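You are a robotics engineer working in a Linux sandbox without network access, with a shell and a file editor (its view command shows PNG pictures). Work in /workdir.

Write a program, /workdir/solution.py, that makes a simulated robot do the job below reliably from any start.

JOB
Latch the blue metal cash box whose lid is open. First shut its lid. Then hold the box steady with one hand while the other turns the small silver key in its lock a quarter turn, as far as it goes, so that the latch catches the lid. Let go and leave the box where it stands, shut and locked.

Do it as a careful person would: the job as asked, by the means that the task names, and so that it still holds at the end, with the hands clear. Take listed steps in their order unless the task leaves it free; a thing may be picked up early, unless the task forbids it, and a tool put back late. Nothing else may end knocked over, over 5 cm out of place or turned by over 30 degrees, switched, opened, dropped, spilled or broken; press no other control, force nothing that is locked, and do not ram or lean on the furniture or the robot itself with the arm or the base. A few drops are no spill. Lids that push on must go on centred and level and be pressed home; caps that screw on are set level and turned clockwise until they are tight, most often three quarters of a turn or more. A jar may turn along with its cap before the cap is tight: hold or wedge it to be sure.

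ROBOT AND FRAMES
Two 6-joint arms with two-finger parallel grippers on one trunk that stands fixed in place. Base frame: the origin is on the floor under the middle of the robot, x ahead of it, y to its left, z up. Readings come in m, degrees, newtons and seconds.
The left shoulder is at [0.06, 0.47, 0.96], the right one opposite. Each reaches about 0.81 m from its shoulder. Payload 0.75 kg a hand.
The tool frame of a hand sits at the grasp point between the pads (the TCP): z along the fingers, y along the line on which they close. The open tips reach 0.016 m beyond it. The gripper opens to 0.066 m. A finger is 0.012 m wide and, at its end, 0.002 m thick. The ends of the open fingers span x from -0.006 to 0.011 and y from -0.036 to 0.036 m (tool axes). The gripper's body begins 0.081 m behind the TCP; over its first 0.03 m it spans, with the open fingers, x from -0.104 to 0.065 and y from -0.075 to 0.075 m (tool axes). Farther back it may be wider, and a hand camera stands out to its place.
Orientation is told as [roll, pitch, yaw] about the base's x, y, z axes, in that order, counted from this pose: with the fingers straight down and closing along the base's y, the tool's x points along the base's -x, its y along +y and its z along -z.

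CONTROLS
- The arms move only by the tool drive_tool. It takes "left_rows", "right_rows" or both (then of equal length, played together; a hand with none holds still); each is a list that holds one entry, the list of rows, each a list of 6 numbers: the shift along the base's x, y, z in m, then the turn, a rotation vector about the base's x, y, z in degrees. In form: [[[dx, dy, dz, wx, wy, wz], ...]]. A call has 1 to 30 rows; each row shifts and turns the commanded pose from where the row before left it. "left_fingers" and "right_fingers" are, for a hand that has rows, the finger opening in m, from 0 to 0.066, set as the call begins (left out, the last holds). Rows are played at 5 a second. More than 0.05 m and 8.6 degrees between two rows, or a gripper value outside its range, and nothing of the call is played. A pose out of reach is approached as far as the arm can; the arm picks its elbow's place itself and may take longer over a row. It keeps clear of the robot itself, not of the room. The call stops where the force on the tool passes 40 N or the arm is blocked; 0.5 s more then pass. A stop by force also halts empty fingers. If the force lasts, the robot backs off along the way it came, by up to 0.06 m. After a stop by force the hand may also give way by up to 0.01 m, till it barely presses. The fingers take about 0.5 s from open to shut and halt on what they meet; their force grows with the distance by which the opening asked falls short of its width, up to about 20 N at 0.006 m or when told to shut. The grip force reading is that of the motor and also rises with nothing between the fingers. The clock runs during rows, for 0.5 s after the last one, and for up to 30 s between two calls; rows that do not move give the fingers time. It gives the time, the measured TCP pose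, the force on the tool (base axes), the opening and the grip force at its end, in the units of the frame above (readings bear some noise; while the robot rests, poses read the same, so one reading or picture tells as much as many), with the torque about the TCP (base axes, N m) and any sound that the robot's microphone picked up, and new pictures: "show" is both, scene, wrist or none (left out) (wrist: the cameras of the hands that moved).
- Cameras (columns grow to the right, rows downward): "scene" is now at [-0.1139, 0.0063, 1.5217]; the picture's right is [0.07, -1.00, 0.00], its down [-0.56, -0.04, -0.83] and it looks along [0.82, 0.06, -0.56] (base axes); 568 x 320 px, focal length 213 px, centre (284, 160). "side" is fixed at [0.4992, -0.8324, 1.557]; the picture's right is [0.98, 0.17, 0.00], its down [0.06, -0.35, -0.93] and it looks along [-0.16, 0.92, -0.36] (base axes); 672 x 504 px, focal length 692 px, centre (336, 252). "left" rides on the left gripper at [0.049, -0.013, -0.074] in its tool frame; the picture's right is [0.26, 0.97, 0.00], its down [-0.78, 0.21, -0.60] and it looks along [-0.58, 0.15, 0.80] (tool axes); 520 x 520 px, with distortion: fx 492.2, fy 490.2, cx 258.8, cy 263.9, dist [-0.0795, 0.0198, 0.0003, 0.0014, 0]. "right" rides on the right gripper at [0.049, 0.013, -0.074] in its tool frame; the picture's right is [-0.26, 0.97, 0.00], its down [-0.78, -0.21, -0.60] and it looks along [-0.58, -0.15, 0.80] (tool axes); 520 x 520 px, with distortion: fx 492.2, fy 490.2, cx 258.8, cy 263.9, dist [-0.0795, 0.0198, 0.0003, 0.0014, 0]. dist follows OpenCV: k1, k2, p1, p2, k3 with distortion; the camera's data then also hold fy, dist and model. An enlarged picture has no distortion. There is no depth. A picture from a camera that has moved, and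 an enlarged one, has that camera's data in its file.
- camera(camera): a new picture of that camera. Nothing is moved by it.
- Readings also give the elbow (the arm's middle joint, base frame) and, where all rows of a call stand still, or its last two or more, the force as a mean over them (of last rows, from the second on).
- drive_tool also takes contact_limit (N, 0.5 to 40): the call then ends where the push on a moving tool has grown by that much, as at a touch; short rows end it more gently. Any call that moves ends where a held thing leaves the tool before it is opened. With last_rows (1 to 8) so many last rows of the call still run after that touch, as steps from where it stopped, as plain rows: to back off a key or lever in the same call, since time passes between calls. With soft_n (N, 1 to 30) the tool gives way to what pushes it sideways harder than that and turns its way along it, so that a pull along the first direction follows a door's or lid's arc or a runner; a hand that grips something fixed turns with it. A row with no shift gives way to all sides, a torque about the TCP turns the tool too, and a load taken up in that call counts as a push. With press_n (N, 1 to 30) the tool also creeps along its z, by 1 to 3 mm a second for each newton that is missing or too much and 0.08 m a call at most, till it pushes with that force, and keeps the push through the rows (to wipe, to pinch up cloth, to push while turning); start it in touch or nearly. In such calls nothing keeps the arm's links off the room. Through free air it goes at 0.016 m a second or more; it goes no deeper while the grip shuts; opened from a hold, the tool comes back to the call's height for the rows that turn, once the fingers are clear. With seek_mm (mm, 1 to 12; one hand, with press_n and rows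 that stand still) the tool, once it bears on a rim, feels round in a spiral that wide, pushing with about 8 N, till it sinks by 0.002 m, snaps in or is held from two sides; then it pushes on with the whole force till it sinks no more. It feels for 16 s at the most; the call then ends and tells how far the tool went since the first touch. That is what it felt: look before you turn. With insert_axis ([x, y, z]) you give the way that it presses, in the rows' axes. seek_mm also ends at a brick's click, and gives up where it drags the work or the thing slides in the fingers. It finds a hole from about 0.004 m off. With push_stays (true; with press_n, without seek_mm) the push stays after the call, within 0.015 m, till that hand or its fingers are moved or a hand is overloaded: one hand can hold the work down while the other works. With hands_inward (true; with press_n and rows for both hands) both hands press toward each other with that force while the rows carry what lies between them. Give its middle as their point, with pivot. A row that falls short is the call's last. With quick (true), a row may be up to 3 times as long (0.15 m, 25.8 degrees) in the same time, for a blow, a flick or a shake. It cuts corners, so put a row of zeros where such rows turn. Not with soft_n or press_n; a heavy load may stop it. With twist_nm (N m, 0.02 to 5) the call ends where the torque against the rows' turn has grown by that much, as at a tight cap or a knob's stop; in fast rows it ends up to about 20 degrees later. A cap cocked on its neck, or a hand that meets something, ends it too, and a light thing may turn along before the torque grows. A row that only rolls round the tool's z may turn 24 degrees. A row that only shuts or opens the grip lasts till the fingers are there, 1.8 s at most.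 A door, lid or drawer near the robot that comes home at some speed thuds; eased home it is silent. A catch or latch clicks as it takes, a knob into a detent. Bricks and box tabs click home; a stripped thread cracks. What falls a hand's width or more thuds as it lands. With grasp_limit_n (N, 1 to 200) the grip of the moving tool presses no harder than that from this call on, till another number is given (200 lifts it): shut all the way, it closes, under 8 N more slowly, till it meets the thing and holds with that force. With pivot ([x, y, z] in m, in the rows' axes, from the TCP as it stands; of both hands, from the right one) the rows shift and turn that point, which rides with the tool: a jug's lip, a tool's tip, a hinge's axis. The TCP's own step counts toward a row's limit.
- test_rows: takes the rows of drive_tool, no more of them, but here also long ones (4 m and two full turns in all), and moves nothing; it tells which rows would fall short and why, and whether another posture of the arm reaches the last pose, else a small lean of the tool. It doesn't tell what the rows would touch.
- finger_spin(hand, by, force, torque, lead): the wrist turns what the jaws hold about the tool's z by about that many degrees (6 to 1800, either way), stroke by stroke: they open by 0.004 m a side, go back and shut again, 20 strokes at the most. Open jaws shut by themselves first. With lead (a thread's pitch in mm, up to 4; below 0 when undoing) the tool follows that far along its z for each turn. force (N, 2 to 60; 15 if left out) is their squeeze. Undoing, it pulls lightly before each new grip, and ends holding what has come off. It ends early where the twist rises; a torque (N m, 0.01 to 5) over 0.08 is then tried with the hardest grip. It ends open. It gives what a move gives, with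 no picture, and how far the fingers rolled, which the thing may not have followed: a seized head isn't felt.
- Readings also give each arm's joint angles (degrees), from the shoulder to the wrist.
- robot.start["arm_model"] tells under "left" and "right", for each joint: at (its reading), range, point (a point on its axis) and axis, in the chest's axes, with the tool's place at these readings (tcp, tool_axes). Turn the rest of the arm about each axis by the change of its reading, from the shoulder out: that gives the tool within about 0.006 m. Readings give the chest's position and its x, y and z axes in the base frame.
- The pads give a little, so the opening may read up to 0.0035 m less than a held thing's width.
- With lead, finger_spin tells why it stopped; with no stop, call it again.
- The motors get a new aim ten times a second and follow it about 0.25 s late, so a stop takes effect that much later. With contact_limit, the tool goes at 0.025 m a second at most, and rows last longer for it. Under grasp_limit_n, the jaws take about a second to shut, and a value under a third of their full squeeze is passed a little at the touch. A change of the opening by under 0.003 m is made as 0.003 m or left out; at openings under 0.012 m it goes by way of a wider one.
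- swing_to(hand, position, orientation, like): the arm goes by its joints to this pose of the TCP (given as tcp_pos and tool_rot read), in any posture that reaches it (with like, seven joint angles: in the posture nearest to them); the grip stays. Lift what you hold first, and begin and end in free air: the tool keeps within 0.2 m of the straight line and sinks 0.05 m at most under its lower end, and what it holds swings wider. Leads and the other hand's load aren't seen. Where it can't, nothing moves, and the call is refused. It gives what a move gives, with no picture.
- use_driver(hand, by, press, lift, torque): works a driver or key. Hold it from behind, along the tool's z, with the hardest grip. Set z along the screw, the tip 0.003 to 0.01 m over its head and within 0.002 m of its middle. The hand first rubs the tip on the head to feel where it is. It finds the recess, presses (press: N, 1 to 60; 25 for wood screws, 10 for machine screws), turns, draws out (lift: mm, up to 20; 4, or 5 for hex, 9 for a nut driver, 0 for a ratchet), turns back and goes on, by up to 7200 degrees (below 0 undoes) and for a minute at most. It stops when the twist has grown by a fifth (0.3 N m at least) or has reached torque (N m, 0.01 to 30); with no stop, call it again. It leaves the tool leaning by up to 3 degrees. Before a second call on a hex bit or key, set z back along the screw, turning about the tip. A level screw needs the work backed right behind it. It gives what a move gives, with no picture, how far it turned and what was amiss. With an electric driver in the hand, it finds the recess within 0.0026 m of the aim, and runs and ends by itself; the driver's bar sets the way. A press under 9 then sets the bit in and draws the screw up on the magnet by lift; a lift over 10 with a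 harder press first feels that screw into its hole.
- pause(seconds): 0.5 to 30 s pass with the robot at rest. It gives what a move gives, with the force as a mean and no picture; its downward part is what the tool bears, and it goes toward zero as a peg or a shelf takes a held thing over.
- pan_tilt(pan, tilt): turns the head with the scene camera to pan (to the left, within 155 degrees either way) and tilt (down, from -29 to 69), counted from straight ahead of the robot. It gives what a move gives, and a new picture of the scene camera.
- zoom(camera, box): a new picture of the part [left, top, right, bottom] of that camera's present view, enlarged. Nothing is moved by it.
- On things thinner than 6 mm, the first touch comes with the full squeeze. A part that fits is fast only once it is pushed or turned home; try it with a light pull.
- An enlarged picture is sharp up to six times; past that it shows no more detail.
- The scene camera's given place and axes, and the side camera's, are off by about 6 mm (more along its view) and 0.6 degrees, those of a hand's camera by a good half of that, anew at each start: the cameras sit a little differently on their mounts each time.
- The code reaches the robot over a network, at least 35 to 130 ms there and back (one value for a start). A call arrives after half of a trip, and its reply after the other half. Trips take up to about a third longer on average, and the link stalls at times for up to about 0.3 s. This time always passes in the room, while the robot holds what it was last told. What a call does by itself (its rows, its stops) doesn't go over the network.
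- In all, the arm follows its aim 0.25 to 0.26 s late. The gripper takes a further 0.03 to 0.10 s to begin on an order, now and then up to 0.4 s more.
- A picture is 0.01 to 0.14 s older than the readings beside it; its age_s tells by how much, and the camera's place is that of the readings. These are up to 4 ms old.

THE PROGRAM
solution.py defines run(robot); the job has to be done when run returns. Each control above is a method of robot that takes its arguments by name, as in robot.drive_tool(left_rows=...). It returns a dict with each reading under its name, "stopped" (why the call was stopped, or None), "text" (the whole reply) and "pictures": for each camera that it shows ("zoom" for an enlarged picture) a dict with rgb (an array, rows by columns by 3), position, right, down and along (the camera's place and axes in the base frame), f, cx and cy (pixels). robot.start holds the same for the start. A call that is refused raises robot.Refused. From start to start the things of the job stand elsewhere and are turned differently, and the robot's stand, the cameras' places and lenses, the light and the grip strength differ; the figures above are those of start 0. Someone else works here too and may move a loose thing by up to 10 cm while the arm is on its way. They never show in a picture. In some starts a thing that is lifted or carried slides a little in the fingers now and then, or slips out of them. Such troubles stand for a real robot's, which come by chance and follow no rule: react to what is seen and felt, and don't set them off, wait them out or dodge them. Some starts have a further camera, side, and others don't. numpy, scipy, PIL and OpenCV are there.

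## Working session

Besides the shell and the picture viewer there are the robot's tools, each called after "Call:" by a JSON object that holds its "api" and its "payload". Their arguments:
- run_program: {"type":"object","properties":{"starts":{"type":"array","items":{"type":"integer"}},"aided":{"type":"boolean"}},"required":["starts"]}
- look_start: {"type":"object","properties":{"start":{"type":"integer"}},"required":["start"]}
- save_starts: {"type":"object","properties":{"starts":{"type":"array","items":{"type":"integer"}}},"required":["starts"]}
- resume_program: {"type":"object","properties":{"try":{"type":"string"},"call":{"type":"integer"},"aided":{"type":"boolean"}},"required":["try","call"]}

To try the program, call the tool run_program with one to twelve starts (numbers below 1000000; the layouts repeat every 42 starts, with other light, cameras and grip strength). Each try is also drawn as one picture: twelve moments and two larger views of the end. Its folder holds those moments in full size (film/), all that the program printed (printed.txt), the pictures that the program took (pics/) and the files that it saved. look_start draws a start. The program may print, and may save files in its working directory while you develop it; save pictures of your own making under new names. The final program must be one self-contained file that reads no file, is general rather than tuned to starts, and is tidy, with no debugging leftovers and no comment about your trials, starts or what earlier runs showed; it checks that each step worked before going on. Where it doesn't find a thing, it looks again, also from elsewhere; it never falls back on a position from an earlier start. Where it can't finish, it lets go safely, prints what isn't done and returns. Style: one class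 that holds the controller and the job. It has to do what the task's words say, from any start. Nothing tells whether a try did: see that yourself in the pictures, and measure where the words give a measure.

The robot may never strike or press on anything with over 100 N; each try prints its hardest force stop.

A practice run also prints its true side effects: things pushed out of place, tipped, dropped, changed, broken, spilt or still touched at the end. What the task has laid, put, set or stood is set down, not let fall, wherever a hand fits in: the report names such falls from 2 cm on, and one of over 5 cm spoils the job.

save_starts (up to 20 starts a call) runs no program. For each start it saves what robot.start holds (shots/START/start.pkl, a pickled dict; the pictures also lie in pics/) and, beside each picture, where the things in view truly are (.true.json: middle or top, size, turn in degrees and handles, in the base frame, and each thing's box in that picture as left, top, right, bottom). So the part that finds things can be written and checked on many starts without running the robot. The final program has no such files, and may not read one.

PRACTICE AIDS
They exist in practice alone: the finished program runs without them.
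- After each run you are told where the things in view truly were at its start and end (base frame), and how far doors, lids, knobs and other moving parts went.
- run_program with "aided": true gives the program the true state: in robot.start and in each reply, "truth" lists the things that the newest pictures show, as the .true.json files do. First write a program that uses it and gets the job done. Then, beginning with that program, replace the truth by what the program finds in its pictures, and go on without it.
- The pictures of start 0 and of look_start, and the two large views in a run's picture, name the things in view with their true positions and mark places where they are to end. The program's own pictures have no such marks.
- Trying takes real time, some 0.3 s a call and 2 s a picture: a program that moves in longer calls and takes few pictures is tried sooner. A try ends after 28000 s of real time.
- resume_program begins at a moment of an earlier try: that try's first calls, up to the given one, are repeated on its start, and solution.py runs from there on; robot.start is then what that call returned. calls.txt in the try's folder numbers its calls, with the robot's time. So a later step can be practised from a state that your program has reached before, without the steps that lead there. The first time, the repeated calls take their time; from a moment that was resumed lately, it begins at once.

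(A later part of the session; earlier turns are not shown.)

```bash
cd /workdir/dev && ls -la && cat vis.py
```

```text
total 236
drwxr-xr-x 2 agent agent  4096 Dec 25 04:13 .
drwxr-xr-x 7 agent agent  4096 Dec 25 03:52 ..
-rw-r--r-- 1 agent agent  5459 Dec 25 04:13 arm.py
-rw-r--r-- 1 agent agent  2266 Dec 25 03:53 base.py
-rw-r--r-- 1 agent agent 14795 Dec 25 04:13 ctl.py
-rw-r--r-- 1 agent agent  1255 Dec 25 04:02 dbg.py
-rw-r--r-- 1 agent agent  1156 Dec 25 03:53 e1.py
-rw-r--r-- 1 agent agent   990 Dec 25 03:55 e2.py
-rw-r--r-- 1 agent agent  2429 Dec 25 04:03 e3.py
-rw-r--r-- 1 agent agent  1308 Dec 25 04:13 e4.py
-rw-r--r-- 1 agent agent 11525 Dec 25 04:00 fing.pkl
-rw-r--r-- 1 agent agent  1347 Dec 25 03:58 fing0.py
-rw-r--r-- 1 agent agent  5280 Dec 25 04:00 fing1.py
-rw-r--r-- 1 agent agent  2421 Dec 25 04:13 hooks.py
-rw-r--r-- 1 agent agent  1384 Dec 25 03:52 kin.py
-rw-r--r-- 1 agent agent   248 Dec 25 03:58 ld.py
-rw-r--r-- 1 agent agent   312 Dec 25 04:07 lib.py
-rw-r--r-- 1 agent agent   327 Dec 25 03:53 mont.py
-rw-r--r-- 1 agent agent  1306 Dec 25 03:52 t1.py
-rw-r--r-- 1 agent agent  1124 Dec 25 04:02 t2.py
-rw-r--r-- 1 agent agent 87434 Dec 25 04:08 t3.pkl
-rw-r--r-- 1 agent agent  1270 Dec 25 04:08 t3.py
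-rw-r--r-- 1 agent agent   486 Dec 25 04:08 t4.py
-rw-r--r-- 1 agent agent  1186 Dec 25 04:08 t5.py
-rw-r--r-- 1 agent agent   673 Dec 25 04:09 t6.py
-rw-r--r-- 1 agent agent   755 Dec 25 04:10 t7.py
-rw-r--r-- 1 agent agent 17722 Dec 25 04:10 vis.py
"""Shuts the lid of the blue cash box, holds the box down with one hand and locks it with the other."""
import itertools
from types import SimpleNamespace

import cv2
import numpy as np
from scipy.spatial.transform import Rotation

X, Y, Z = np.eye(3)
HANDS = ("left", "right")

# ---------------------------------------------------------------- poses (4 x 4 matrices)


def unit(v):
    return np.asarray(v, float) / np.linalg.norm(v)


def turn(axis, degrees):
    return cv2.Rodrigues(unit(axis) * np.radians(degrees))[0]


def rotvec(rot):
    return Rotation.from_matrix(rot).as_rotvec(degrees=True)


def pose(place=(0, 0, 0), rot=np.eye(3)):
    out = np.eye(4)
    out[:3, :3], out[:3, 3] = rot, place
    return out


def inv(a):
    return pose(-a[:3, :3].T @ a[:3, 3], a[:3, :3].T)


def carry(a, points):
    return np.asarray(points) @ a[:3, :3].T + a[:3, 3]


def axes(z, x):
    """The rotation with this z axis whose x axis is nearest to x."""
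    z = unit(z)
    x = unit(x - z * np.dot(x, z))
    return np.column_stack([x, np.cross(z, x), z])


def gap(a, b):
    """The shift (m) and turn (degrees) that lead from pose a to pose b."""
    return np.r_[b[:3, 3] - a[:3, 3], rotvec(b[:3, :3] @ a[:3, :3].T)]


def stepped(a, step):
    return pose(a[:3, 3] + step[:3], cv2.Rodrigues(np.radians(step[3:6]))[0] @ a[:3, :3])


# ---------------------------------------------------------------- the shape of the cash box
# Box frame: origin in the middle of the rim, x from the lock to the hinge, y along the hinge, z up.
# Lid frame: origin on the hinge; key frame: origin on the face of the lock. Both lie as the box frame
# when the lid is shut and the key is unlocked (its bow level).

HALF_DEPTH, HALF_WIDTH, BODY_HEIGHT, LID_HEIGHT = 0.075, 0.105, 0.052, 0.024
HINGE = np.array([0.077, 0, 0])
LOCK = np.array([-HALF_DEPTH, 0, -0.024])
BOW_END = 0.033


def block(xs, ys, zs, radius=0.0):
    """Points on the edges of a block whose upright edges are rounded."""
    ring = []
    for k, (i, j) in enumerate(((1, 1), (0, 1), (0, 0), (1, 0))):
        centre = xs[i] + radius * (1 - 2 * i), ys[j] + radius * (1 - 2 * j)
        for a in np.radians(90 * k + np.linspace(0, 90, 5 if radius else 1)):
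            ring.append(np.add(centre, radius * np.array([np.cos(a), np.sin(a)])))
    dense = [a + (b - a) * t for a, b in zip(ring, ring[1:] + ring[:1])
             for t in np.arange(0, 1, 0.02 / max(np.linalg.norm(b - a), 0.02))]
    return np.array([[*p, z] for p in dense for z in zs])


def disc(xs, radius):
    return np.array([[x, radius * np.cos(a), radius * np.sin(a)]
                     for x in xs for a in np.linspace(0, 2 * np.pi, 32, endpoint=False)])


SOLIDS = (
    ("body", block((-HALF_DEPTH, HALF_DEPTH), (-HALF_WIDTH, HALF_WIDTH), (-BODY_HEIGHT, 0), 0.005)),
    ("lid", block((-0.152, -0.002), (-HALF_WIDTH, HALF_WIDTH), (0, LID_HEIGHT), 0.002)),
    ("lid", block((-0.167, -0.152), (-0.084, -0.03), (0.005, 0.011))),
    ("key", disc((-0.003, 0), 0.011)),
    ("key", block((-0.013, 0), (-0.004, 0.004), (-0.001, 0.001))),
    ("key", block((-BOW_END, -0.012), (-0.011, 0.011), (-0.002, 0.002))),
)


def part_poses(lid, key):
    """Where the parts lie in the box frame; lid and key in degrees from shut and from unlocked."""
    return {"body": pose(), "lid": pose(HINGE, turn(Y, lid)), "key": pose(LOCK, turn(X, key))}


# ---------------------------------------------------------------- the shape of the hand (tool frame)

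DOWN = np.diag([-1.0, 1.0, -1.0])
TIP_Z, PAD_X = 0.0155, 0.004


def finger_edges(opening):
    """For each finger, the line of its outline: back of the finger, tip, inner edge."""
    line = np.array([[0.0172, 0.0196, -0.0245], [0.0091, 0.0024, TIP_Z], [0.0091, 0, TIP_Z],
                     [-0.0007, 0, TIP_Z], [-0.0204, 0.0055, -0.0395]]) + [0, opening / 2, 0]
    return [line * [1, side, 1] for side in (-1, 1)]


# ---------------------------------------------------------------- pictures


def make_view(picture):
    """An undistorted picture with its pinhole model and a map of how blue each pixel is."""
    rgb = np.ascontiguousarray(picture["rgb"])
    f = np.array([picture["f"], picture.get("fy", picture["f"])], float)
    centre = np.array([picture["cx"], picture["cy"]], float)
    if picture.get("dist") is not None:
        lens = np.array([[f[0], 0, centre[0]], [0, f[1], centre[1]], [0, 0, 1]])
        rgb = cv2.undistort(rgb, lens, np.array(picture["dist"], float))
    rgb = cv2.GaussianBlur(rgb.astype(np.float32), (0, 0), 0.8)
    camera = pose(picture["position"], axes(picture["along"], np.array(picture["right"], float)))
    return SimpleNamespace(rgb=rgb, blue=np.log((rgb[..., 2] + 8) / (rgb[..., 1] + 8)), f=f, centre=centre - 0.5,
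                           camera=camera, size=np.array(rgb.shape[1::-1]), hidden=np.zeros(rgb.shape[:2], np.uint8))


def pixels(view, points):
    """The pixels of points in the camera's frame."""
    return points[..., :2] / points[..., 2:] * view.f + view.centre


def sample(image, at, border=cv2.BORDER_REPLICATE, fill=0, mode=cv2.INTER_LINEAR):
    at = at.astype(np.float32)
    return cv2.remap(image, at[..., 0], at[..., 1], mode, borderMode=border, borderValue=fill)


def fill(image, polygon, value):
    cv2.fillConvexPoly(image, np.round(polygon * 8).astype(np.int32), value, shift=3)


def hide_fingers(view, mount, opening):
    """Marks the pixels that the hand's own fingers cover."""
    for line, side in zip(finger_edges(opening), (-1, 1)):
        root = np.array([[x, side * (opening / 2 + y), -0.05] for x in (-0.024, 0.024) for y in (0, 0.035)])
        at = pixels(view, carry(inv(mount), np.vstack([line, root]))).astype(np.float32)
        fill(view.hidden, cv2.convexHull(at)[:, 0], 1)
    view.hidden = cv2.dilate(view.hidden, np.ones((9, 9), np.uint8))


def draw_box(view, box, lid, key):
    """The box as the camera would see it (box: its pose in the camera's frame): a picture with 1 for
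    blue paint and 2 for the lock and key, and each solid's part, outline in pixels and outline in 3D."""
    parts = part_poses(lid, key)
    facing_lock = inv(box)[0, 3] < -HALF_DEPTH - 0.01
    labels = np.zeros(view.size[::-1], np.uint8)
    hulls = []
    for part, points in SOLIDS:
        seen = carry(box @ parts[part], points)
        ahead = seen[:, 2] > 0.015
        if ahead.sum() < 4 or (part == "key" and not facing_lock):
            continue
        at = pixels(view, seen[ahead])
        order = cv2.convexHull(at.astype(np.float32), returnPoints=False)[:, 0]
        fill(labels, at[order], 2 if part == "key" else 1)
        hulls.append((part, at[order], points[ahead][order], seen[ahead][order, 2]))
    return labels, hulls


def box_outline(view, box, lid, key):
    """Points along the border of the blue paint: their part, place in that part, pixel and the normal
    that leads off the paint."""
    labels, hulls = draw_box(view, box, lid, key)
    names, places, spots, normals = [], [], [], []
    for part, at, points, depth in hulls:
        length = np.r_[0, np.cumsum(np.linalg.norm(np.roll(at, -1, 0) - at, axis=1))]
        along = np.arange(1, length[-1], 2.5 if part == "key" else 4.0)
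        i = np.searchsorted(length, along) - 1
        j = (i + 1) % len(at)
        t = ((along - length[i]) / (length[i + 1] - length[i]))[:, None]
        spots.append(at[i] + t * (at[j] - at[i]))
        near, far = (1 - t) / depth[i, None], t / depth[j, None]
        places.append((near * points[i] + far * points[j]) / (near + far))
        normal = (at[j] - at[i])[:, ::-1] * [1, -1] / (length[i + 1] - length[i])[:, None]
        normals.append(-normal if part == "key" else normal)
        names += [part] * len(along)
    if not names:
        return None
    names, places, spots, normals = np.array(names), np.vstack(places), np.vstack(spots), np.vstack(normals)
    keep = ((spots > 5) & (spots < view.size - 6)).all(1)
    if not keep.any():
        return None
    names, places, spots, normals = names[keep], places[keep], spots[keep], normals[keep]
    beside = spots[:, None] + normals[:, None] * np.array([-2.0, 2.0])[:, None]
    inner, outer = sample(labels, beside, mode=cv2.INTER_NEAREST).T
    covered = sample(view.hidden, beside, mode=cv2.INTER_NEAREST).any(1)
    keep = (inner == 1) & (outer == np.where(names == "key", 2, 0)) & ~covered
    return SimpleNamespace(part=names[keep], place=places[keep], at=spots[keep], normal=normals[keep])


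def outline_pixels(view, outline, box, lid, key):
    """Where the points of an outline are seen when the box lies otherwise."""
    seen = np.empty_like(outline.place)
    for name, part in part_poses(lid, key).items():
        own = outline.part == name
        seen[own] = carry(box @ part, outline.place[own])
    return pixels(view, seen)


def paint_border(view, outline, reach):
    """How far along each normal the blue paint ends, and how clearly (0 where no border is seen)."""
    width = 3 if reach < 8 else 5
    steps = np.arange(-reach - width - 1, reach + width + 2.0)
    line = outline.at[:, None] + outline.normal[:, None] * steps[:, None]
    blue = sample(view.blue, line)
    blind = sample(view.hidden, line, cv2.BORDER_CONSTANT, 1, cv2.INTER_NEAREST).astype(np.float32)
    kernel = np.r_[np.ones(width), 0, -np.ones(width)][None] / width
    drop = cv2.filter2D(blue, -1, kernel) * (cv2.filter2D(blind, -1, np.abs(kernel)) < 1e-3)
    drop[:, np.abs(steps) > reach] = 0
    best = (drop * np.exp(-0.5 * (steps / reach) ** 2)).argmax(1)
    rows = np.arange(len(best))
    clarity = np.clip((drop[rows, best] - 0.04) / 0.08, 0, 1)

    fine = steps[best, None] + np.arange(-3, 3.1, 0.5)
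    colour = sample(view.rgb, outline.at[:, None] + outline.normal[:, None] * fine[..., None])
    change = colour[:, -1] - colour[:, 0]
    slope = np.maximum(np.einsum("nsc,nc->ns", np.diff(colour, axis=1), change), 1e-6) ** 2
    return ((fine[:, 1:] - 0.25) * slope).sum(1) / slope.sum(1), clarity


def fit_box(view, state, start, root, reaches):
    """Fits the outline of the box to the picture. state(x) gives the box's pose in the camera's frame,
    the lid's angle and the key's; x is expected near zero, with the covariance root @ root.T."""
    x = np.array(start, float)
    for reach in reaches:
        outline = box_outline(view, *state(x))
        if outline is None or len(outline.at) < 25:
            return None
        offset, clarity = paint_border(view, outline, reach)
        moved = np.array([outline_pixels(view, outline, *state(x + 1e-3 * step)) for step in root.T])
        slopes = ((moved - outline.at) * outline.normal).sum(2).T / 1e-3
        move, scale = np.zeros(len(x)), max(reach / 4, 0.8)
        for _ in range(6):
            weight = clarity / (1 + ((offset - slopes @ move) / scale) ** 2) / (4 * scale) ** 2
            firmness = slopes.T @ (slopes * weight[:, None]) + np.eye(len(x))
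            move = np.linalg.solve(firmness, slopes.T @ (weight * offset) - np.linalg.solve(root, x))
        x += root @ move
    agrees = (np.abs(offset - slopes @ move) < 2.0) & (clarity > 0.2)
    return SimpleNamespace(x=x, match=agrees.mean(), agrees=agrees, outline=outline,
                           covariance=root @ np.linalg.solve(firmness, root.T))


def likely_shifts(view, box, lid, key, reach, count):
    """The shifts in pixels that lay the drawn box's outline best on borders of blue paint."""
    small = 2
    size = (view.size + 2 * reach) // small
    wide = SimpleNamespace(f=view.f / small, centre=(view.centre + reach) / small, size=size,
                           hidden=np.zeros(size[::-1], np.uint8))
    outline = box_outline(wide, box, lid, key)
    if outline is None or not len(outline.at):
        return []
    free = cv2.dilate(view.hidden, np.ones((7, 7), np.uint8)) == 0
    smooth = cv2.GaussianBlur(np.maximum(view.blue, np.percentile(view.blue, 30)), (0, 0), 4)
    across, down = (cv2.Sobel(smooth, cv2.CV_32F, *order) / 8 * free for order in ((1, 0), (0, 1)))
    steps = np.arange(-reach, reach + 1, 4.0)
    shifts = np.stack(np.meshgrid(steps, steps), -1).reshape(-1, 2)
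    at = outline.at * small - reach + shifts[:, None]
    drop = -(sample(across, at, cv2.BORDER_CONSTANT) * outline.normal[:, 0]
             + sample(down, at, cv2.BORDER_CONSTANT) * outline.normal[:, 1])
    score = np.clip(drop, -0.008, 0.016).sum(1) * np.exp(-0.3 * (shifts ** 2).sum(1) / reach ** 2)
    found = []
    for _ in range(count):
        found.append(shifts[score.argmax()])
        score[np.linalg.norm(shifts - found[-1], axis=1) < 24] = -np.inf
    return found


def track_box(view, state, covariance, reach):
    """The best fit of the box within reach (pixels) of where state puts it; None if it is out of view."""
    root = np.linalg.cholesky(covariance)
    zero = np.zeros(len(root))
    outline = box_outline(view, *state(zero))
    if outline is None or len(outline.at) < 25:
        return None
    rest = outline_pixels(view, outline, *state(zero))
    rates = np.stack([(outline_pixels(view, outline, *state(1e-3 * step)) - rest).mean(0) for step in root.T], 1) / 1e-3
    starts = [root @ np.linalg.pinv(rates) @ shift for shift in likely_shifts(view, *state(zero), reach, 3)]
    fits = [fit_box(view, state, start, root, (20, 16, 12, 8, 6, 4, 3, 3)) for start in starts]
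    fits += [fit_box(view, state, zero, root, reaches) for reaches in ((30, 24, 16, 12, 8, 6, 4, 3), (8, 6, 4, 3, 3))]
    fits = [fit for fit in fits if fit]
    return max(fits, key=lambda fit: fit.match - 0.003 * np.sum(np.linalg.solve(root, fit.x) ** 2), default=None)


def box_guesses(view):
    """Rough (pose, lid angle) pairs for patches of blue paint that are shaped like the box, the best first."""
    smooth = cv2.GaussianBlur(view.blue, (0, 0), 1.5)
    top = np.percentile(smooth, 99.6)
    guesses = []
    for level in (top - 0.06, top - 0.11, top - 0.16):
        mask = cv2.morphologyEx((smooth > level).astype(np.uint8), cv2.MORPH_CLOSE, np.ones((3, 3), np.uint8))
        count, labels, stats, middles = cv2.connectedComponentsWithStats(mask)
        for i in sorted(range(1, count), key=lambda i: -stats[i, 4])[:2]:
            if stats[i, 4] < 150:
                continue
            ray = view.camera[:3, :3] @ np.r_[(middles[i] - view.centre) / view.f, 1]
            for lid, yaw in itertools.product((105, 60, 0), range(-75, 76, 15)):
                box = pose(view.camera[:3, 3] + 0.8 * ray, turn(Z, yaw))
                for _ in range(3):
                    seen = inv(view.camera) @ box
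                    drawn = (draw_box(view, seen, lid, 0)[0] > 0).astype(np.uint8)
                    sums = cv2.moments(drawn)
                    if sums["m00"] < 20:
                        break
                    shift = (middles[i] - np.array([sums["m10"], sums["m01"]]) / sums["m00"]) / view.f
                    place = (seen[:3, 3] + np.r_[shift, 0] * seen[2, 3]) * np.sqrt(sums["m00"] / stats[i, 4])
                    box[:3, 3] = carry(view.camera, place)
                both = np.count_nonzero(drawn & (labels == i))
                if 0.3 < seen[2, 3] < 1.6:
                    guesses.append((both / (sums["m00"] + stats[i, 4] - both), box, lid))
    return [guess[1:] for guess in sorted(guesses, key=lambda guess: -guess[0])[:8]]


def place_box(view, box, lid, key, reach):
    """Fits the upright box near this pose in a picture from the head camera."""
    def state(x):
        return inv(view.camera) @ stepped(box, x[:6]), lid + x[6], key

    fit = track_box(view, state, np.diag([0.03, 0.03, 0.03, 0.5, 0.5, 8, 8]) ** 2, reach)
    if fit:
        fit.box, fit.lid = stepped(box, fit.x[:6] * [1, 1, 1, 0, 0, 1]), lid + fit.x[6]
    return fit


def finger_points(opening):
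    """Points on the outline of the fingers, and the outline's direction at each."""
    points, directions = [], []
    for line in finger_edges(opening):
        for i, count in ((0, 30), (2, 12), (3, 40)):
            points += [line[i] + t * (line[i + 1] - line[i]) for t in (np.arange(count) + 1) / (count + 1)]
            directions += [line[i + 1] - line[i]] * count
    return np.array(points), np.array(directions)


def fit_mount(view, mount, opening):
    """Corrects the hand camera's pose in the tool frame by where it sees the fingers. Gives the pose
    and the share of the fingers' outline that was found."""
    points, directions = finger_points(opening)
    points, directions = carry(inv(mount), points), directions @ mount[:3, :3]
    tangent = pixels(view, points + 1e-3 * directions) - pixels(view, points)
    normal = tangent[:, ::-1] * [1, -1] / np.linalg.norm(tangent, axis=1, keepdims=True)
    tone = np.sqrt(view.rgb + 4)
    across, down = (cv2.Sobel(tone, cv2.CV_32F, *order) / 8 for order in ((1, 0), (0, 1)))

    def strength(at):
        change = (sample(across, at, cv2.BORDER_CONSTANT) * normal[:, :1]
                  + sample(down, at, cv2.BORDER_CONSTANT) * normal[:, 1:])
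        return np.linalg.norm(change, axis=-1)

    shift = np.zeros(3)
    for span, count in (((0.009, 0.009, 0.012), (37, 37, 17)), ((0.0006, 0.0006, 0.0015), (9, 9, 11))):
        grid = shift + np.array(list(itertools.product(*map(np.linspace, np.negative(span), span, count))))
        scores = [np.minimum(strength(pixels(view, points - chunk[:, None])), 0.4 if span[0] > 0.001 else 0.8).sum(1)
                  for chunk in np.array_split(grid, 20)]
        shift = grid[np.concatenate(scores).argmax()]
    at = pixels(view, points - shift)
    inside = ((at > 3) & (at < view.size - 4)).all(1)
    found = np.max([strength((at + normal * s)[None])[0] for s in (-1, 0, 1)], axis=0) > 0.15
    return mount @ pose(shift), found[inside].mean()
```

```bash
cd /workdir/dev && cat arm.py ctl.py hooks.py e4.py
```

```text
# ---------------------------------------------------------------- the arms

JOINTS = [0, 1, 3, 4, 5, 6]  # the third reading belongs to no joint
STEP_SCALE = np.array([1, 1, 1, 0.0035, 0.0035, 0.0035])  # metres that a shift or a degree counts for


def make_arm(model, chest):
    rot = np.array(model["tool_axes"], float)
    tool = pose(model["tcp"], axes(rot[2], rot[0]))
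    axis = np.array(model["axis"], float)[JOINTS] @ chest[:3, :3].T
    axis /= np.linalg.norm(axis, axis=1, keepdims=True)
    return SimpleNamespace(home=np.array(model["at"], float)[JOINTS], limits=np.array(model["range"], float)[JOINTS],
                           point=carry(chest, np.array(model["point"], float)[JOINTS]), axis=axis,
                           cross=np.cross(np.eye(3), axis[:, None]), tool=chest @ tool)


def forward(arm, joints):
    """The tool's pose at these joint angles, with a point on each joint's axis and that axis."""
    angle = np.radians(joints - arm.home)[:, None, None]
    turns = np.eye(3) + np.sin(angle) * arm.cross + (1 - np.cos(angle)) * arm.cross @ arm.cross
    rot, shift, points, spins = np.eye(3), np.zeros(3), [], []
    for own, point, axis in zip(turns, arm.point, arm.axis):
        points.append(rot @ point + shift)
        spins.append(rot @ axis)
        rot = rot @ own
        shift = points[-1] - rot @ point
    return pose(shift, rot) @ arm.tool, np.array(points), np.array(spins)


def rates(arm, joints):
    """The tool's shift (m) and turn (degrees) for a degree of each joint."""
    tool, points, spins = forward(arm, joints)
    return np.vstack([np.radians(np.cross(spins, tool[:3, 3] - points)).T, spins.T])


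def joint_step(arm, joints, step):
    """The change of the joints that moves the tool by a small step."""
    scaled = rates(arm, joints) * STEP_SCALE[:, None]
    return np.linalg.solve(scaled.T @ scaled + 2e-9 * np.eye(6), scaled.T @ (step * STEP_SCALE))


def solve(arm, target, seed):
    """Joint angles for a pose of the tool, found from the seed on; None if it is out of reach."""
    joints = np.array(seed, float)
    for _ in range(30):
        error = gap(forward(arm, joints)[0], target)
        if np.linalg.norm(error * STEP_SCALE) < 2e-5:
            return joints
        step = joint_step(arm, joints, error)
        joints += step * min(1, 30 / np.abs(step).max())
        joints[2] = np.clip(joints[2], 3, 177)
    return None


def within(arm, joints, margin):
    return bool(((joints > arm.limits[:, 0] + margin) & (joints < arm.limits[:, 1] - margin)).all())


def postures(arm, target, margin=8):
    """Every posture within the joints' ranges that gives this pose."""
    wrist = carry(target, carry(inv(arm.tool), arm.point[4])) - arm.point[1]
    span = np.linalg.norm(arm.point[2] - arm.point[1]) + np.linalg.norm(arm.point[4] - arm.point[2])
    if np.linalg.norm(wrist) > span:
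        return []
    bearing = np.degrees(np.arctan2(wrist[1], wrist[0])) * arm.axis[0, 2]
    joints = solve(arm, target, [bearing, 20, 90, 40, 60, 0])
    if joints is None:
        return []
    both = joints, joints * [1, 1, 1, 1, -1, 1] + [0, 0, 0, 180, 0, 180]
    return [q for q in ((q + 180) % 360 - 180 for q in both) if within(arm, q, margin)]


def follow(arm, poses, joints):
    """The postures along a chain of poses, from this posture on; None where the arm cannot keep to it."""
    chain = []
    for target in poses:
        joints = solve(arm, target, joints)
        if joints is None or not within(arm, joints, 6) or abs(joints[4]) < 10:
            return None
        chain.append(joints)
    return np.array(chain)


def strain(arm, chain):
    """Grows as a chain of postures nears a stretched arm, a straight wrist or the end of a joint's range."""
    room = np.minimum(chain - arm.limits[:, 0], arm.limits[:, 1] - chain).min(0)
    return (np.maximum(25 - room, 0).sum() + max(50 - chain[:, 2].min(), 0)
            + max(30 - np.abs(chain[:, 4]).min(), 0))


def between(a, b, shift=0.02, degrees=6):
    """Poses on the straight way from a to b, in steps of at most this size."""
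    step = gap(a, b)
    count = int(max(np.linalg.norm(step[:3]) / shift, np.linalg.norm(step[3:]) / degrees)) + 1
    return [stepped(a, step * (i + 1) / count) for i in range(count)]


HAND_BALLS = np.array(
    [[PAD_X, side * y, z, r] for side in (-1, 1) for y, z, r in
     ((0.036, 0.008, 0.009), (0.045, -0.025, 0.02), (0.052, -0.06, 0.025), (0.055, -0.096, 0.025))]
    + [[0, 0, -0.096, 0.03], [0.048, 0, -0.08, 0.025], [-0.075, 0, -0.112, 0.035], [0, 0, -0.15, 0.04]])
ON_HAND = slice(0, len(HAND_BALLS))
ON_FOREARM = slice(len(HAND_BALLS), len(HAND_BALLS) + 5)


def arm_balls(arm, joints):
    """Balls (x, y, z, radius) that enclose the hand with open fingers, the forearm and the upper arm."""
    tool, points, _ = forward(arm, joints)
    links = [[*(points[a] + t * (points[b] - points[a])), 0.04]
             for a, b in ((4, 2), (2, 1)) for t in (0, 0.2, 0.4, 0.6, 0.8)]
    return np.vstack([np.column_stack([carry(tool, HAND_BALLS[:, :3]), HAND_BALLS[:, 3]]), links])


def ball_gap(a, b):
    return (np.linalg.norm(a[:, None, :3] - b[:, :3], axis=2) - a[:, None, 3] - b[:, 3]).min()


def block_gap(balls, frame, low, high):
    """The least distance of the balls from a block that spans from low to high in this frame."""
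    at = carry(inv(frame), balls[:, :3])
    return (np.linalg.norm(at - np.clip(at, low, high), axis=1) - balls[:, 3]).min()


# ---------------------------------------------------------------- the controller and the job

# The least lead (degrees) by which a joint's aim has to run ahead before friction lets it go down or up.
BREAKAWAY = np.array([[-0.08, -1.25, -0.5, -0.1, -0.1, -0.05], [0.08, -0.2, 0.0, 0.1, 0.1, 0.05]])
# What is unknown of a hand's true pose: an offset of each joint, and a further shift and turn.
HAND_DOUBT = np.diag([1.0, 1.0, 1.0, 2.5, 2.0, 2.5, 0.012, 0.012, 0.012, 0.8, 0.8, 0.8]) ** 2
HAND_DRIFT = np.diag([0.0] * 6 + [0.005] * 3 + [0.8] * 3) ** 2


class Failed(Exception):
    """A step did not work."""


class CashBoxJob:
    def __init__(self, robot):
        self.robot = robot
        self.now = dict(robot.start)
        self.heard = []
        chest = pose(self.now["chest position"], np.array(self.now["chest axes"], float).T)
        self.arm = {h: make_arm(self.now["arm_model"][h], chest) for h in HANDS}
        self.aim = {h: self.read_pose(h) for h in HANDS}
        self.error = {h: np.zeros(12) for h in HANDS}
        self.doubt = {h: HAND_DOUBT.copy() for h in HANDS}
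        self.looked_from = {h: self.joints(h) for h in HANDS}
        self.mount, self.mount_match = {}, {}
        for h in HANDS:
            view = make_view(self.now["pictures"][h])
            self.mount[h], self.mount_match[h] = fit_mount(view, inv(self.read_pose(h)) @ view.camera, self.opening(h))
        self.head = make_view(self.now["pictures"]["scene"])
        self.box, self.lid, self.key = None, 0.0, 0.0
        self.random = np.random.default_rng(0)

    # ------------------------------------------------------------ readings

    def call(self, control, **arguments):
        reply = getattr(self.robot, control)(**arguments)
        self.now.update(reply)
        return reply

    def joints(self, hand):
        return np.array(self.now[hand + "_joint angles"], float)[JOINTS]

    def opening(self, hand):
        return self.now[hand + "_gripper_width"]

    def read_pose(self, hand):
        rot = Rotation.from_euler("xyz", self.now[hand + "_tool_rot"], degrees=True).as_matrix()
        return pose(self.now[hand + "_tcp_pos"], rot @ DOWN)

    def correction(self, hand, joints):
        """The matrix that turns a hand's errors into the step from its pose as read to its true pose."""
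        return np.hstack([rates(self.arm[hand], joints), np.eye(6)])

    def tool(self, hand):
        """The hand's true pose, as far as its pictures have shown it."""
        return stepped(self.read_pose(hand), self.correction(hand, self.joints(hand)) @ self.error[hand])

    def as_read(self, hand, target, joints):
        """What the readings say when the hand, near this posture, truly is at the target."""
        return stepped(target, -self.correction(hand, joints) @ self.error[hand])

    # ------------------------------------------------------------ looking

    def hide_arms(self, view, hands):
        for hand in hands:
            balls = arm_balls(self.arm[hand], self.joints(hand))
            seen = carry(inv(view.camera), balls[:, :3])
            nearer = np.linalg.norm(seen, axis=1) < np.linalg.norm(self.box[:3, 3] - view.camera[:3, 3]) + 0.1
            for centre, radius in zip(seen[nearer], balls[nearer, 3]):
                if centre[2] > 0.08:
                    at = tuple(int(v) for v in pixels(view, centre))
                    cv2.circle(view.hidden, at, int(view.f[0] * (radius + 0.012) / centre[2]), 1, -1)

    def zoom_on(self, point, radius):
        """An enlarged picture from the head camera of all within radius of the point; None if it is out of view."""
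        seen = carry(inv(self.head.camera), point)
        at, half = pixels(self.head, seen), self.head.f[0] * radius / seen[2]
        if seen[2] < 0.1 or (at < 0.6 * half).any() or (at > self.head.size - 0.6 * half).any():
            return None
        frame = np.clip([at - half, at + half], 0, self.head.size).astype(int)
        return make_view(self.call("zoom", camera="scene", box=frame.ravel().tolist())["pictures"]["zoom"])

    def turn_head(self, pan, tilt):
        reply = self.call("pan_tilt", pan=float(pan), tilt=float(np.clip(tilt, -29, 69)))
        self.head = make_view(reply["pictures"]["scene"])

    def check_place(self, box, lid, reach):
        """Looks with the head camera whether the box is near this pose, and takes over what it finds."""
        view = self.zoom_on(carry(box, [0.02, 0, 0.04]), 0.19)
        if view is None:
            way = box[:3, 3] - self.head.camera[:3, 3]
            self.turn_head(*np.degrees([np.arctan2(way[1], way[0]), -np.arcsin(unit(way)[2])]))
            view = self.zoom_on(carry(box, [0.02, 0, 0.04]), 0.19)
        if view is None:
            return False
        known, self.box = self.box, box
        self.hide_arms(view, HANDS)
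        fit = place_box(view, box, lid, self.key, reach)
        self.note("place", view, fit)
        if fit is None or fit.match < 0.6 or fit.agrees.sum() < 80:
            self.box = known
            return False
        self.box, self.lid = fit.box, fit.lid
        return True

    def find_box(self):
        """Searches for the box with the head camera, turning the head where it is not seen."""
        for direction in (None, (0, 40), (35, 40), (-35, 40), (0, 20), (0, 60), (70, 35), (-70, 35)):
            if direction:
                self.turn_head(*direction)
            else:
                self.head = make_view(self.call("camera", camera="scene")["pictures"]["scene"])
            fits = [place_box(self.head, box, lid, self.key, 12) for box, lid in box_guesses(self.head)]
            for fit in sorted(filter(None, fits), key=lambda fit: -fit.match)[:3]:
                if self.check_place(fit.box, fit.lid, 40):
                    return
        raise Failed("the cash box is not to be seen")

    def look(self, hand, lid_doubt=1.0, key_doubt=1.0, reach=120):
        """Takes a picture with the hand's camera and learns from the box in it where the hand truly is, and
        how the lid and the key stand. Gives the fit, or None if the picture does not agree with the box."""
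        view = make_view(self.call("camera", camera=hand)["pictures"][hand])
        if self.mount_match[hand] < 0.9 and self.opening(hand) > 0.025:
            mount, match = fit_mount(view, self.mount[hand], self.opening(hand))
            if match > self.mount_match[hand]:
                self.mount[hand], self.mount_match[hand] = mount, match
        view.camera = self.tool(hand) @ self.mount[hand]
        hide_fingers(view, self.mount[hand], self.opening(hand))
        self.hide_arms(view, [other for other in HANDS if other != hand])
        joints, read = self.joints(hand), self.read_pose(hand)
        correction = self.correction(hand, joints)
        doubt = np.diag([0.0] * 12 + [lid_doubt ** 2, key_doubt ** 2])
        moved = np.linalg.norm(joints - self.looked_from[hand])
        doubt[:12, :12] = self.doubt[hand] + HAND_DRIFT * min(0.08 + moved / 50, 1)

        def state(x):
            camera = stepped(read, correction @ (self.error[hand] + x[:12])) @ self.mount[hand]
            return inv(camera) @ self.box, self.lid + x[12], self.key + x[13]

        fit = track_box(view, state, doubt, reach)
        self.note("look " + hand, view, fit)
        if fit is None or fit.match < 0.6:
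            return None
        self.error[hand] = self.error[hand] + fit.x[:12]
        self.doubt[hand], self.looked_from[hand] = fit.covariance[:12, :12], joints
        self.lid, self.key = self.lid + fit.x[12], self.key + fit.x[13]
        return fit

    def note(self, what, view, fit):
        pass

    # ------------------------------------------------------------ moving

    def play(self, hand, aims, fingers=None, rest=0, **options):
        """Sends the hand's aim through these poses. Gives the reason if the move was stopped."""
        rows, last = [], self.aim[hand]
        for aim in aims:
            for part in between(last, aim, 0.045, 8):
                rows.append(gap(last, part).tolist())
                last = part
        rows += [[0.0] * 6] * rest
        if fingers is not None:
            options[hand + "_fingers"] = fingers
        for first in range(0, len(rows), 30):
            stopped = self.call("drive_tool", **{hand + "_rows": [rows[first:first + 30]]}, **options)["stopped"]
            if stopped:
                self.aim[hand] = self.read_pose(hand)
                return stopped
        self.aim[hand] = last
        return None

    def drive(self, hand, targets, **options):
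        """Moves the hand through these true poses, with its aim led ahead against sag and friction."""
        arm, joints, read = self.arm[hand], self.joints(hand), self.read_pose(hand)
        lead = joint_step(arm, joints, gap(read, self.aim[hand]))
        aims = []
        for target in targets:
            wanted = self.as_read(hand, target, joints)
            step = joint_step(arm, joints, gap(read, wanted))
            lead = np.where(step < -0.1, np.minimum(lead, BREAKAWAY[0]), lead)
            lead = np.where(step > 0.1, np.maximum(lead, BREAKAWAY[1]), lead)
            joints, read = joints + step, wanted
            aims.append(stepped(wanted, rates(arm, joints) @ lead))
        return self.play(hand, aims, **options)

    def move(self, hand, target, speed=0.1, **options):
        """Moves the hand straight to a true pose (speed in m a second)."""
        stopped = self.drive(hand, between(self.tool(hand), target, speed / 5), **options)
        if stopped:
            raise Failed(f"the {hand} hand was stopped: {stopped}")

    def settle(self, hand, target, shift=0.0015, speed=0.1, **options):
        """Moves the hand to a true pose and corrects it until it rests there."""
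        for _ in range(8):
            self.move(hand, target, speed, rest=1, **options)
            left = gap(self.tool(hand), target)
            if np.linalg.norm(left[:3]) < shift and np.linalg.norm(left[3:]) < 500 * shift:
                return
        if np.linalg.norm(left[:3]) > 3 * shift:
            raise Failed(f"the {hand} hand does not get to its place")

    def set_fingers(self, hand, opening):
        self.play(hand, [], fingers=opening, rest=3)

    def clearance(self, hand, joints, others):
        """How far this posture keeps from the box, the bench, what stands behind it and the robot itself."""
        balls = arm_balls(self.arm[hand], joints)
        in_box = carry(inv(self.box), balls[:, :3])
        side = (-HALF_WIDTH, HALF_WIDTH)
        return min(
            block_gap(balls, self.box, (LOCK[0] - BOW_END, side[0], -1), (HINGE[0], side[1], 0)),
            block_gap(balls, self.box @ part_poses(self.lid, 0)["lid"], (-0.165, side[0], 0), (0, side[1], LID_HEIGHT)),
            block_gap(balls, pose(), (-1, -0.15, 0), (-0.06, 0.15, 2)),
            (in_box[:, 2] - balls[:, 3]).min() + BODY_HEIGHT + 0.02,
            0.33 - (in_box[:, 0] + balls[:, 3]).max(),
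            ball_gap(balls[ON_HAND], balls[ON_FOREARM][1:]) + 0.045,
            ball_gap(balls, others))

    def other_balls(self, hand):
        other = HANDS[hand == "left"]
        return arm_balls(self.arm[other], self.joints(other))

    def routes(self, hand, goal):
        """Free ways by the joints from the present posture to the goal, the short ones first."""
        arm, start, others = self.arm[hand], self.joints(hand), self.other_balls(hand)
        ends = [self.clearance(hand, q, others) - 0.004 for q in (start, goal)]

        def free(a, b):
            for t in self.random.permutation(np.linspace(0, 1, int(np.abs(b - a).max() / 5) + 2)):
                q = a + t * (b - a)
                need = min(0.045, *(room + 0.001 * np.abs(q - end).max() for room, end in zip(ends, (start, goal))))
                if not within(arm, q, 2) or self.clearance(hand, q, others) < need:
                    return False
            return True

        if free(start, goal):
            yield [goal]
        for spread in np.linspace(5, 40, 300):
            lift = np.array([0, -1, -0.3, 0, 0, 0]) * spread
            noise = self.random.normal(size=(2, 6)) * spread * [0.4, 0.3, 0.4, 0.7, 0.7, 0.7]
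            for stops in ([(start + goal) / 2 + lift + noise[0]], [start + lift + noise[0] / 2, goal + lift + noise[1] / 2]):
                if all(free(a, b) for a, b in zip([start] + stops, stops + [goal])):
                    yield stops + [goal]

    def swing(self, hand, goal):
        """Takes the arm straight by its joints to a posture, in short swings."""
        start = self.joints(hand)
        count = int(np.abs(goal - start).max() / 50) + 1
        for i in range(count):
            joints = start + (goal - start) * (i + 1) / count
            tool = forward(self.arm[hand], joints)[0]
            stopped = self.call("swing_to", hand=hand, position=tool[:3, 3].tolist(), like=np.insert(joints, 2, 0).tolist(),
                                orientation=Rotation.from_matrix(tool[:3, :3] @ DOWN).as_euler("xyz", degrees=True).tolist())["stopped"]
            self.aim[hand] = self.read_pose(hand) if stopped else tool
            if stopped:
                raise Failed(f"the {hand} arm was stopped: {stopped}")

    def travel(self, hand, goal):
        """Takes the arm through free air to a posture."""
        for attempt in range(5):
            route = next(itertools.islice(self.routes(hand, goal), attempt, None), None)
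            if route is None:
                break
            try:
                for joints in route:
                    self.swing(hand, joints)
                return
            except self.robot.Refused:
                continue
        raise Failed(f"the {hand} arm finds no free way")

    def viewpoints(self, hand, near):
        """Postures close to this one from which the hand's camera sees the whole box, the closest first."""
        arm, others = self.arm[hand], self.other_balls(hand)
        camera = forward(arm, near)[0] @ self.mount[hand]
        middle = carry(self.box, [0.02, 0, 0.03] if self.lid > 45 else [-0.02, 0, -0.015])
        bearing = np.arctan2(*(camera[:3, 3] - middle)[1::-1])
        found = []
        for swing, height, distance in itertools.product((0, -20, 20, -45, 45), (15, 30, 45, 60), (0.27, 0.33)):
            way = -turn(Z, np.degrees(bearing) + swing) @ turn(Y, -height) @ X
            looking = pose(middle - distance * way, axes(way, camera[:3, 0]) @ turn(X, -8))
            joints = solve(arm, looking @ inv(self.mount[hand]), near)
            if joints is not None and within(arm, joints, 8) and self.clearance(hand, joints, others) > 0.04:
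                found.append(joints)
        return sorted(found, key=lambda joints: np.linalg.norm((joints - near) * [1, 1, 1, 1, 1, 0.5]))


import pickle,time
np.set_printoptions(precision=4,suppress=True,linewidth=220)
def overlay(view,fit=None,gamma=.75):
    im=(255*(view.rgb[:,:,::-1]/255.).clip(0,1)**gamma).astype(np.uint8).copy()
    e=cv2.morphologyEx(view.hidden,cv2.MORPH_GRADIENT,np.ones((2,2),np.uint8))>0; im[e]=(0,160,160)
    if fit is not None:
        for p,a in zip(fit.outline.at,fit.agrees): cv2.circle(im,tuple(np.round(p*8).astype(int)),6,(0,255,0) if a else (0,0,255),-1,shift=3)
    return im
_track=track_box
def track_box(view,state,cov,reach):
    f=_track(view,state,cov,reach)
    if f: f.state=state(f.x)
    return f
MM=np.array([1e3,1e3,1e3,1,1,1])
class Dev(CashBoxJob):
    n=0; fits=[]; verbose=False
    def call(s,control,**a):
        try: r=super().call(control,**a)
        except s.robot.Refused as e:
            print('   REFUSED',control,e,{k:v for k,v in a.items() if 'rows' not in k}); raise
        s.n+=1
        snd=[l for l in r['text'].split('\n') if 'sound' in l or 'hear' in l]
        if snd or r['stopped']: print('   call',s.n,control,'t',s.now['clock'],'stopped:',r['stopped'],snd)
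        return r
    def truth(s):
        t={x['name']:x for x in s.now.get('truth',[])}
        return {k[9:] or 'box':(v['now'] if 'now' in v else v['centre']+[v['yaw']]) for k,v in t.items() if k.startswith('cash')}
    def note(s,what,view,fit):
        im=overlay(view,fit); cv2.putText(im,f'{s.n} {what}',(5,im.shape[0]-8),0,.6,(255,255,255),2); cv2.imwrite(f'fit_{s.n:03d}.jpg',im)
        if fit is None: print('  ',s.n,what,'no fit'); return
        s.fits.append((s.n,what,fit.state,fit.match))
        pickle.dump(s.fits,open('fits.pkl','wb'))
        if what=='place': print('  ',s.n,what,round(fit.match,2),len(fit.agrees),fit.box[:3,3],'yaw %.1f lid %.1f'%(rotvec(fit.box[:3,:3])[2],fit.lid),s.truth())
        else:
            h=what.split()[1]; c=s.correction(h,s.joints(h))
            print('  ',s.n,what,round(fit.match,2),len(fit.agrees),'change',(c@fit.x[:12]*MM).round(1),'sd',(np.sqrt(np.diag(c@fit.covariance[:12,:12]@c.T))*MM).round(1)[:3],'lid %.1f key %.1f'%fit.state[1:],s.truth())
    def rep(s,h,tag,target=None):
        T=s.tool(h); print(tag,h,'n',s.n,'t',s.now['clock'],'inbox',(carry(inv(s.box),T[:3,3])*1e3).round(1),'' if target is None else ('err',(gap(target,T)*MM).round(1).tolist()),'F',s.now[h+'_wrist_force'],'M',s.now[h+'_moment'],'w',s.opening(h),'q',s.joints(h).round())
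def lid_grip(side,angle,out,skew,radial=.125,normal=.012):
    lid=part_poses(angle,0)['lid']
    rot=axes(turn(Z,side*skew)@(-side*Y),-lid[:3,0])
    return pose(carry(lid,[-radial,side*(HALF_WIDTH+out),normal])-rot@[PAD_X,0,TIP_Z],rot)
def run(robot):
    J=Dev(robot); J.find_box(); h='left' if J.box[1,3]>0 else 'right'; side=1 if h=='left' else -1
    G=lambda a,o:J.box@lid_grip(side,a,o,12)
    path=[G(105,.06)]+[G(a,-.02) for a in range(105,0,-10)]
    best=min([(strain(J.arm[h],c),i,c) for i,q in enumerate(postures(J.arm[h],path[0])) for c in [follow(J.arm[h],path,q)] if c is not None])
    print(best[0],best[2][[0,-1]])
    V=J.viewpoints(h,best[2][0]); print(len(V),V[0])
    J.travel(h,V[0]); J.rep(h,'view'); J.look(h)
    J.check_place(J.box,J.lid,40)
    J.settle(h,G(105,.06)); J.rep(h,'standoff',G(105,.06)); J.look(h)
    J.settle(h,G(105,.02)); J.rep(h,'standoff',G(105,.02)); J.look(h)
    J.settle(h,G(105,-.022),speed=.04); J.rep(h,'in',G(105,-.022)); J.look(h)
    a0=105
    for a in (90,75,60,45,30):
        J.drive(h,[G(b,-.022) for b in np.linspace(a0,a,6)[1:]]); a0=a; J.rep(h,f'arc {a}',G(a,-.022)); J.lid=a; J.look(h,lid_doubt=10)
    J.move(h,G(30,.04),speed=.04); J.look(h,lid_doubt=20); J.call('pause',seconds=2); J.check_place(J.box,J.lid,40)
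    print(J.now['text'])
```

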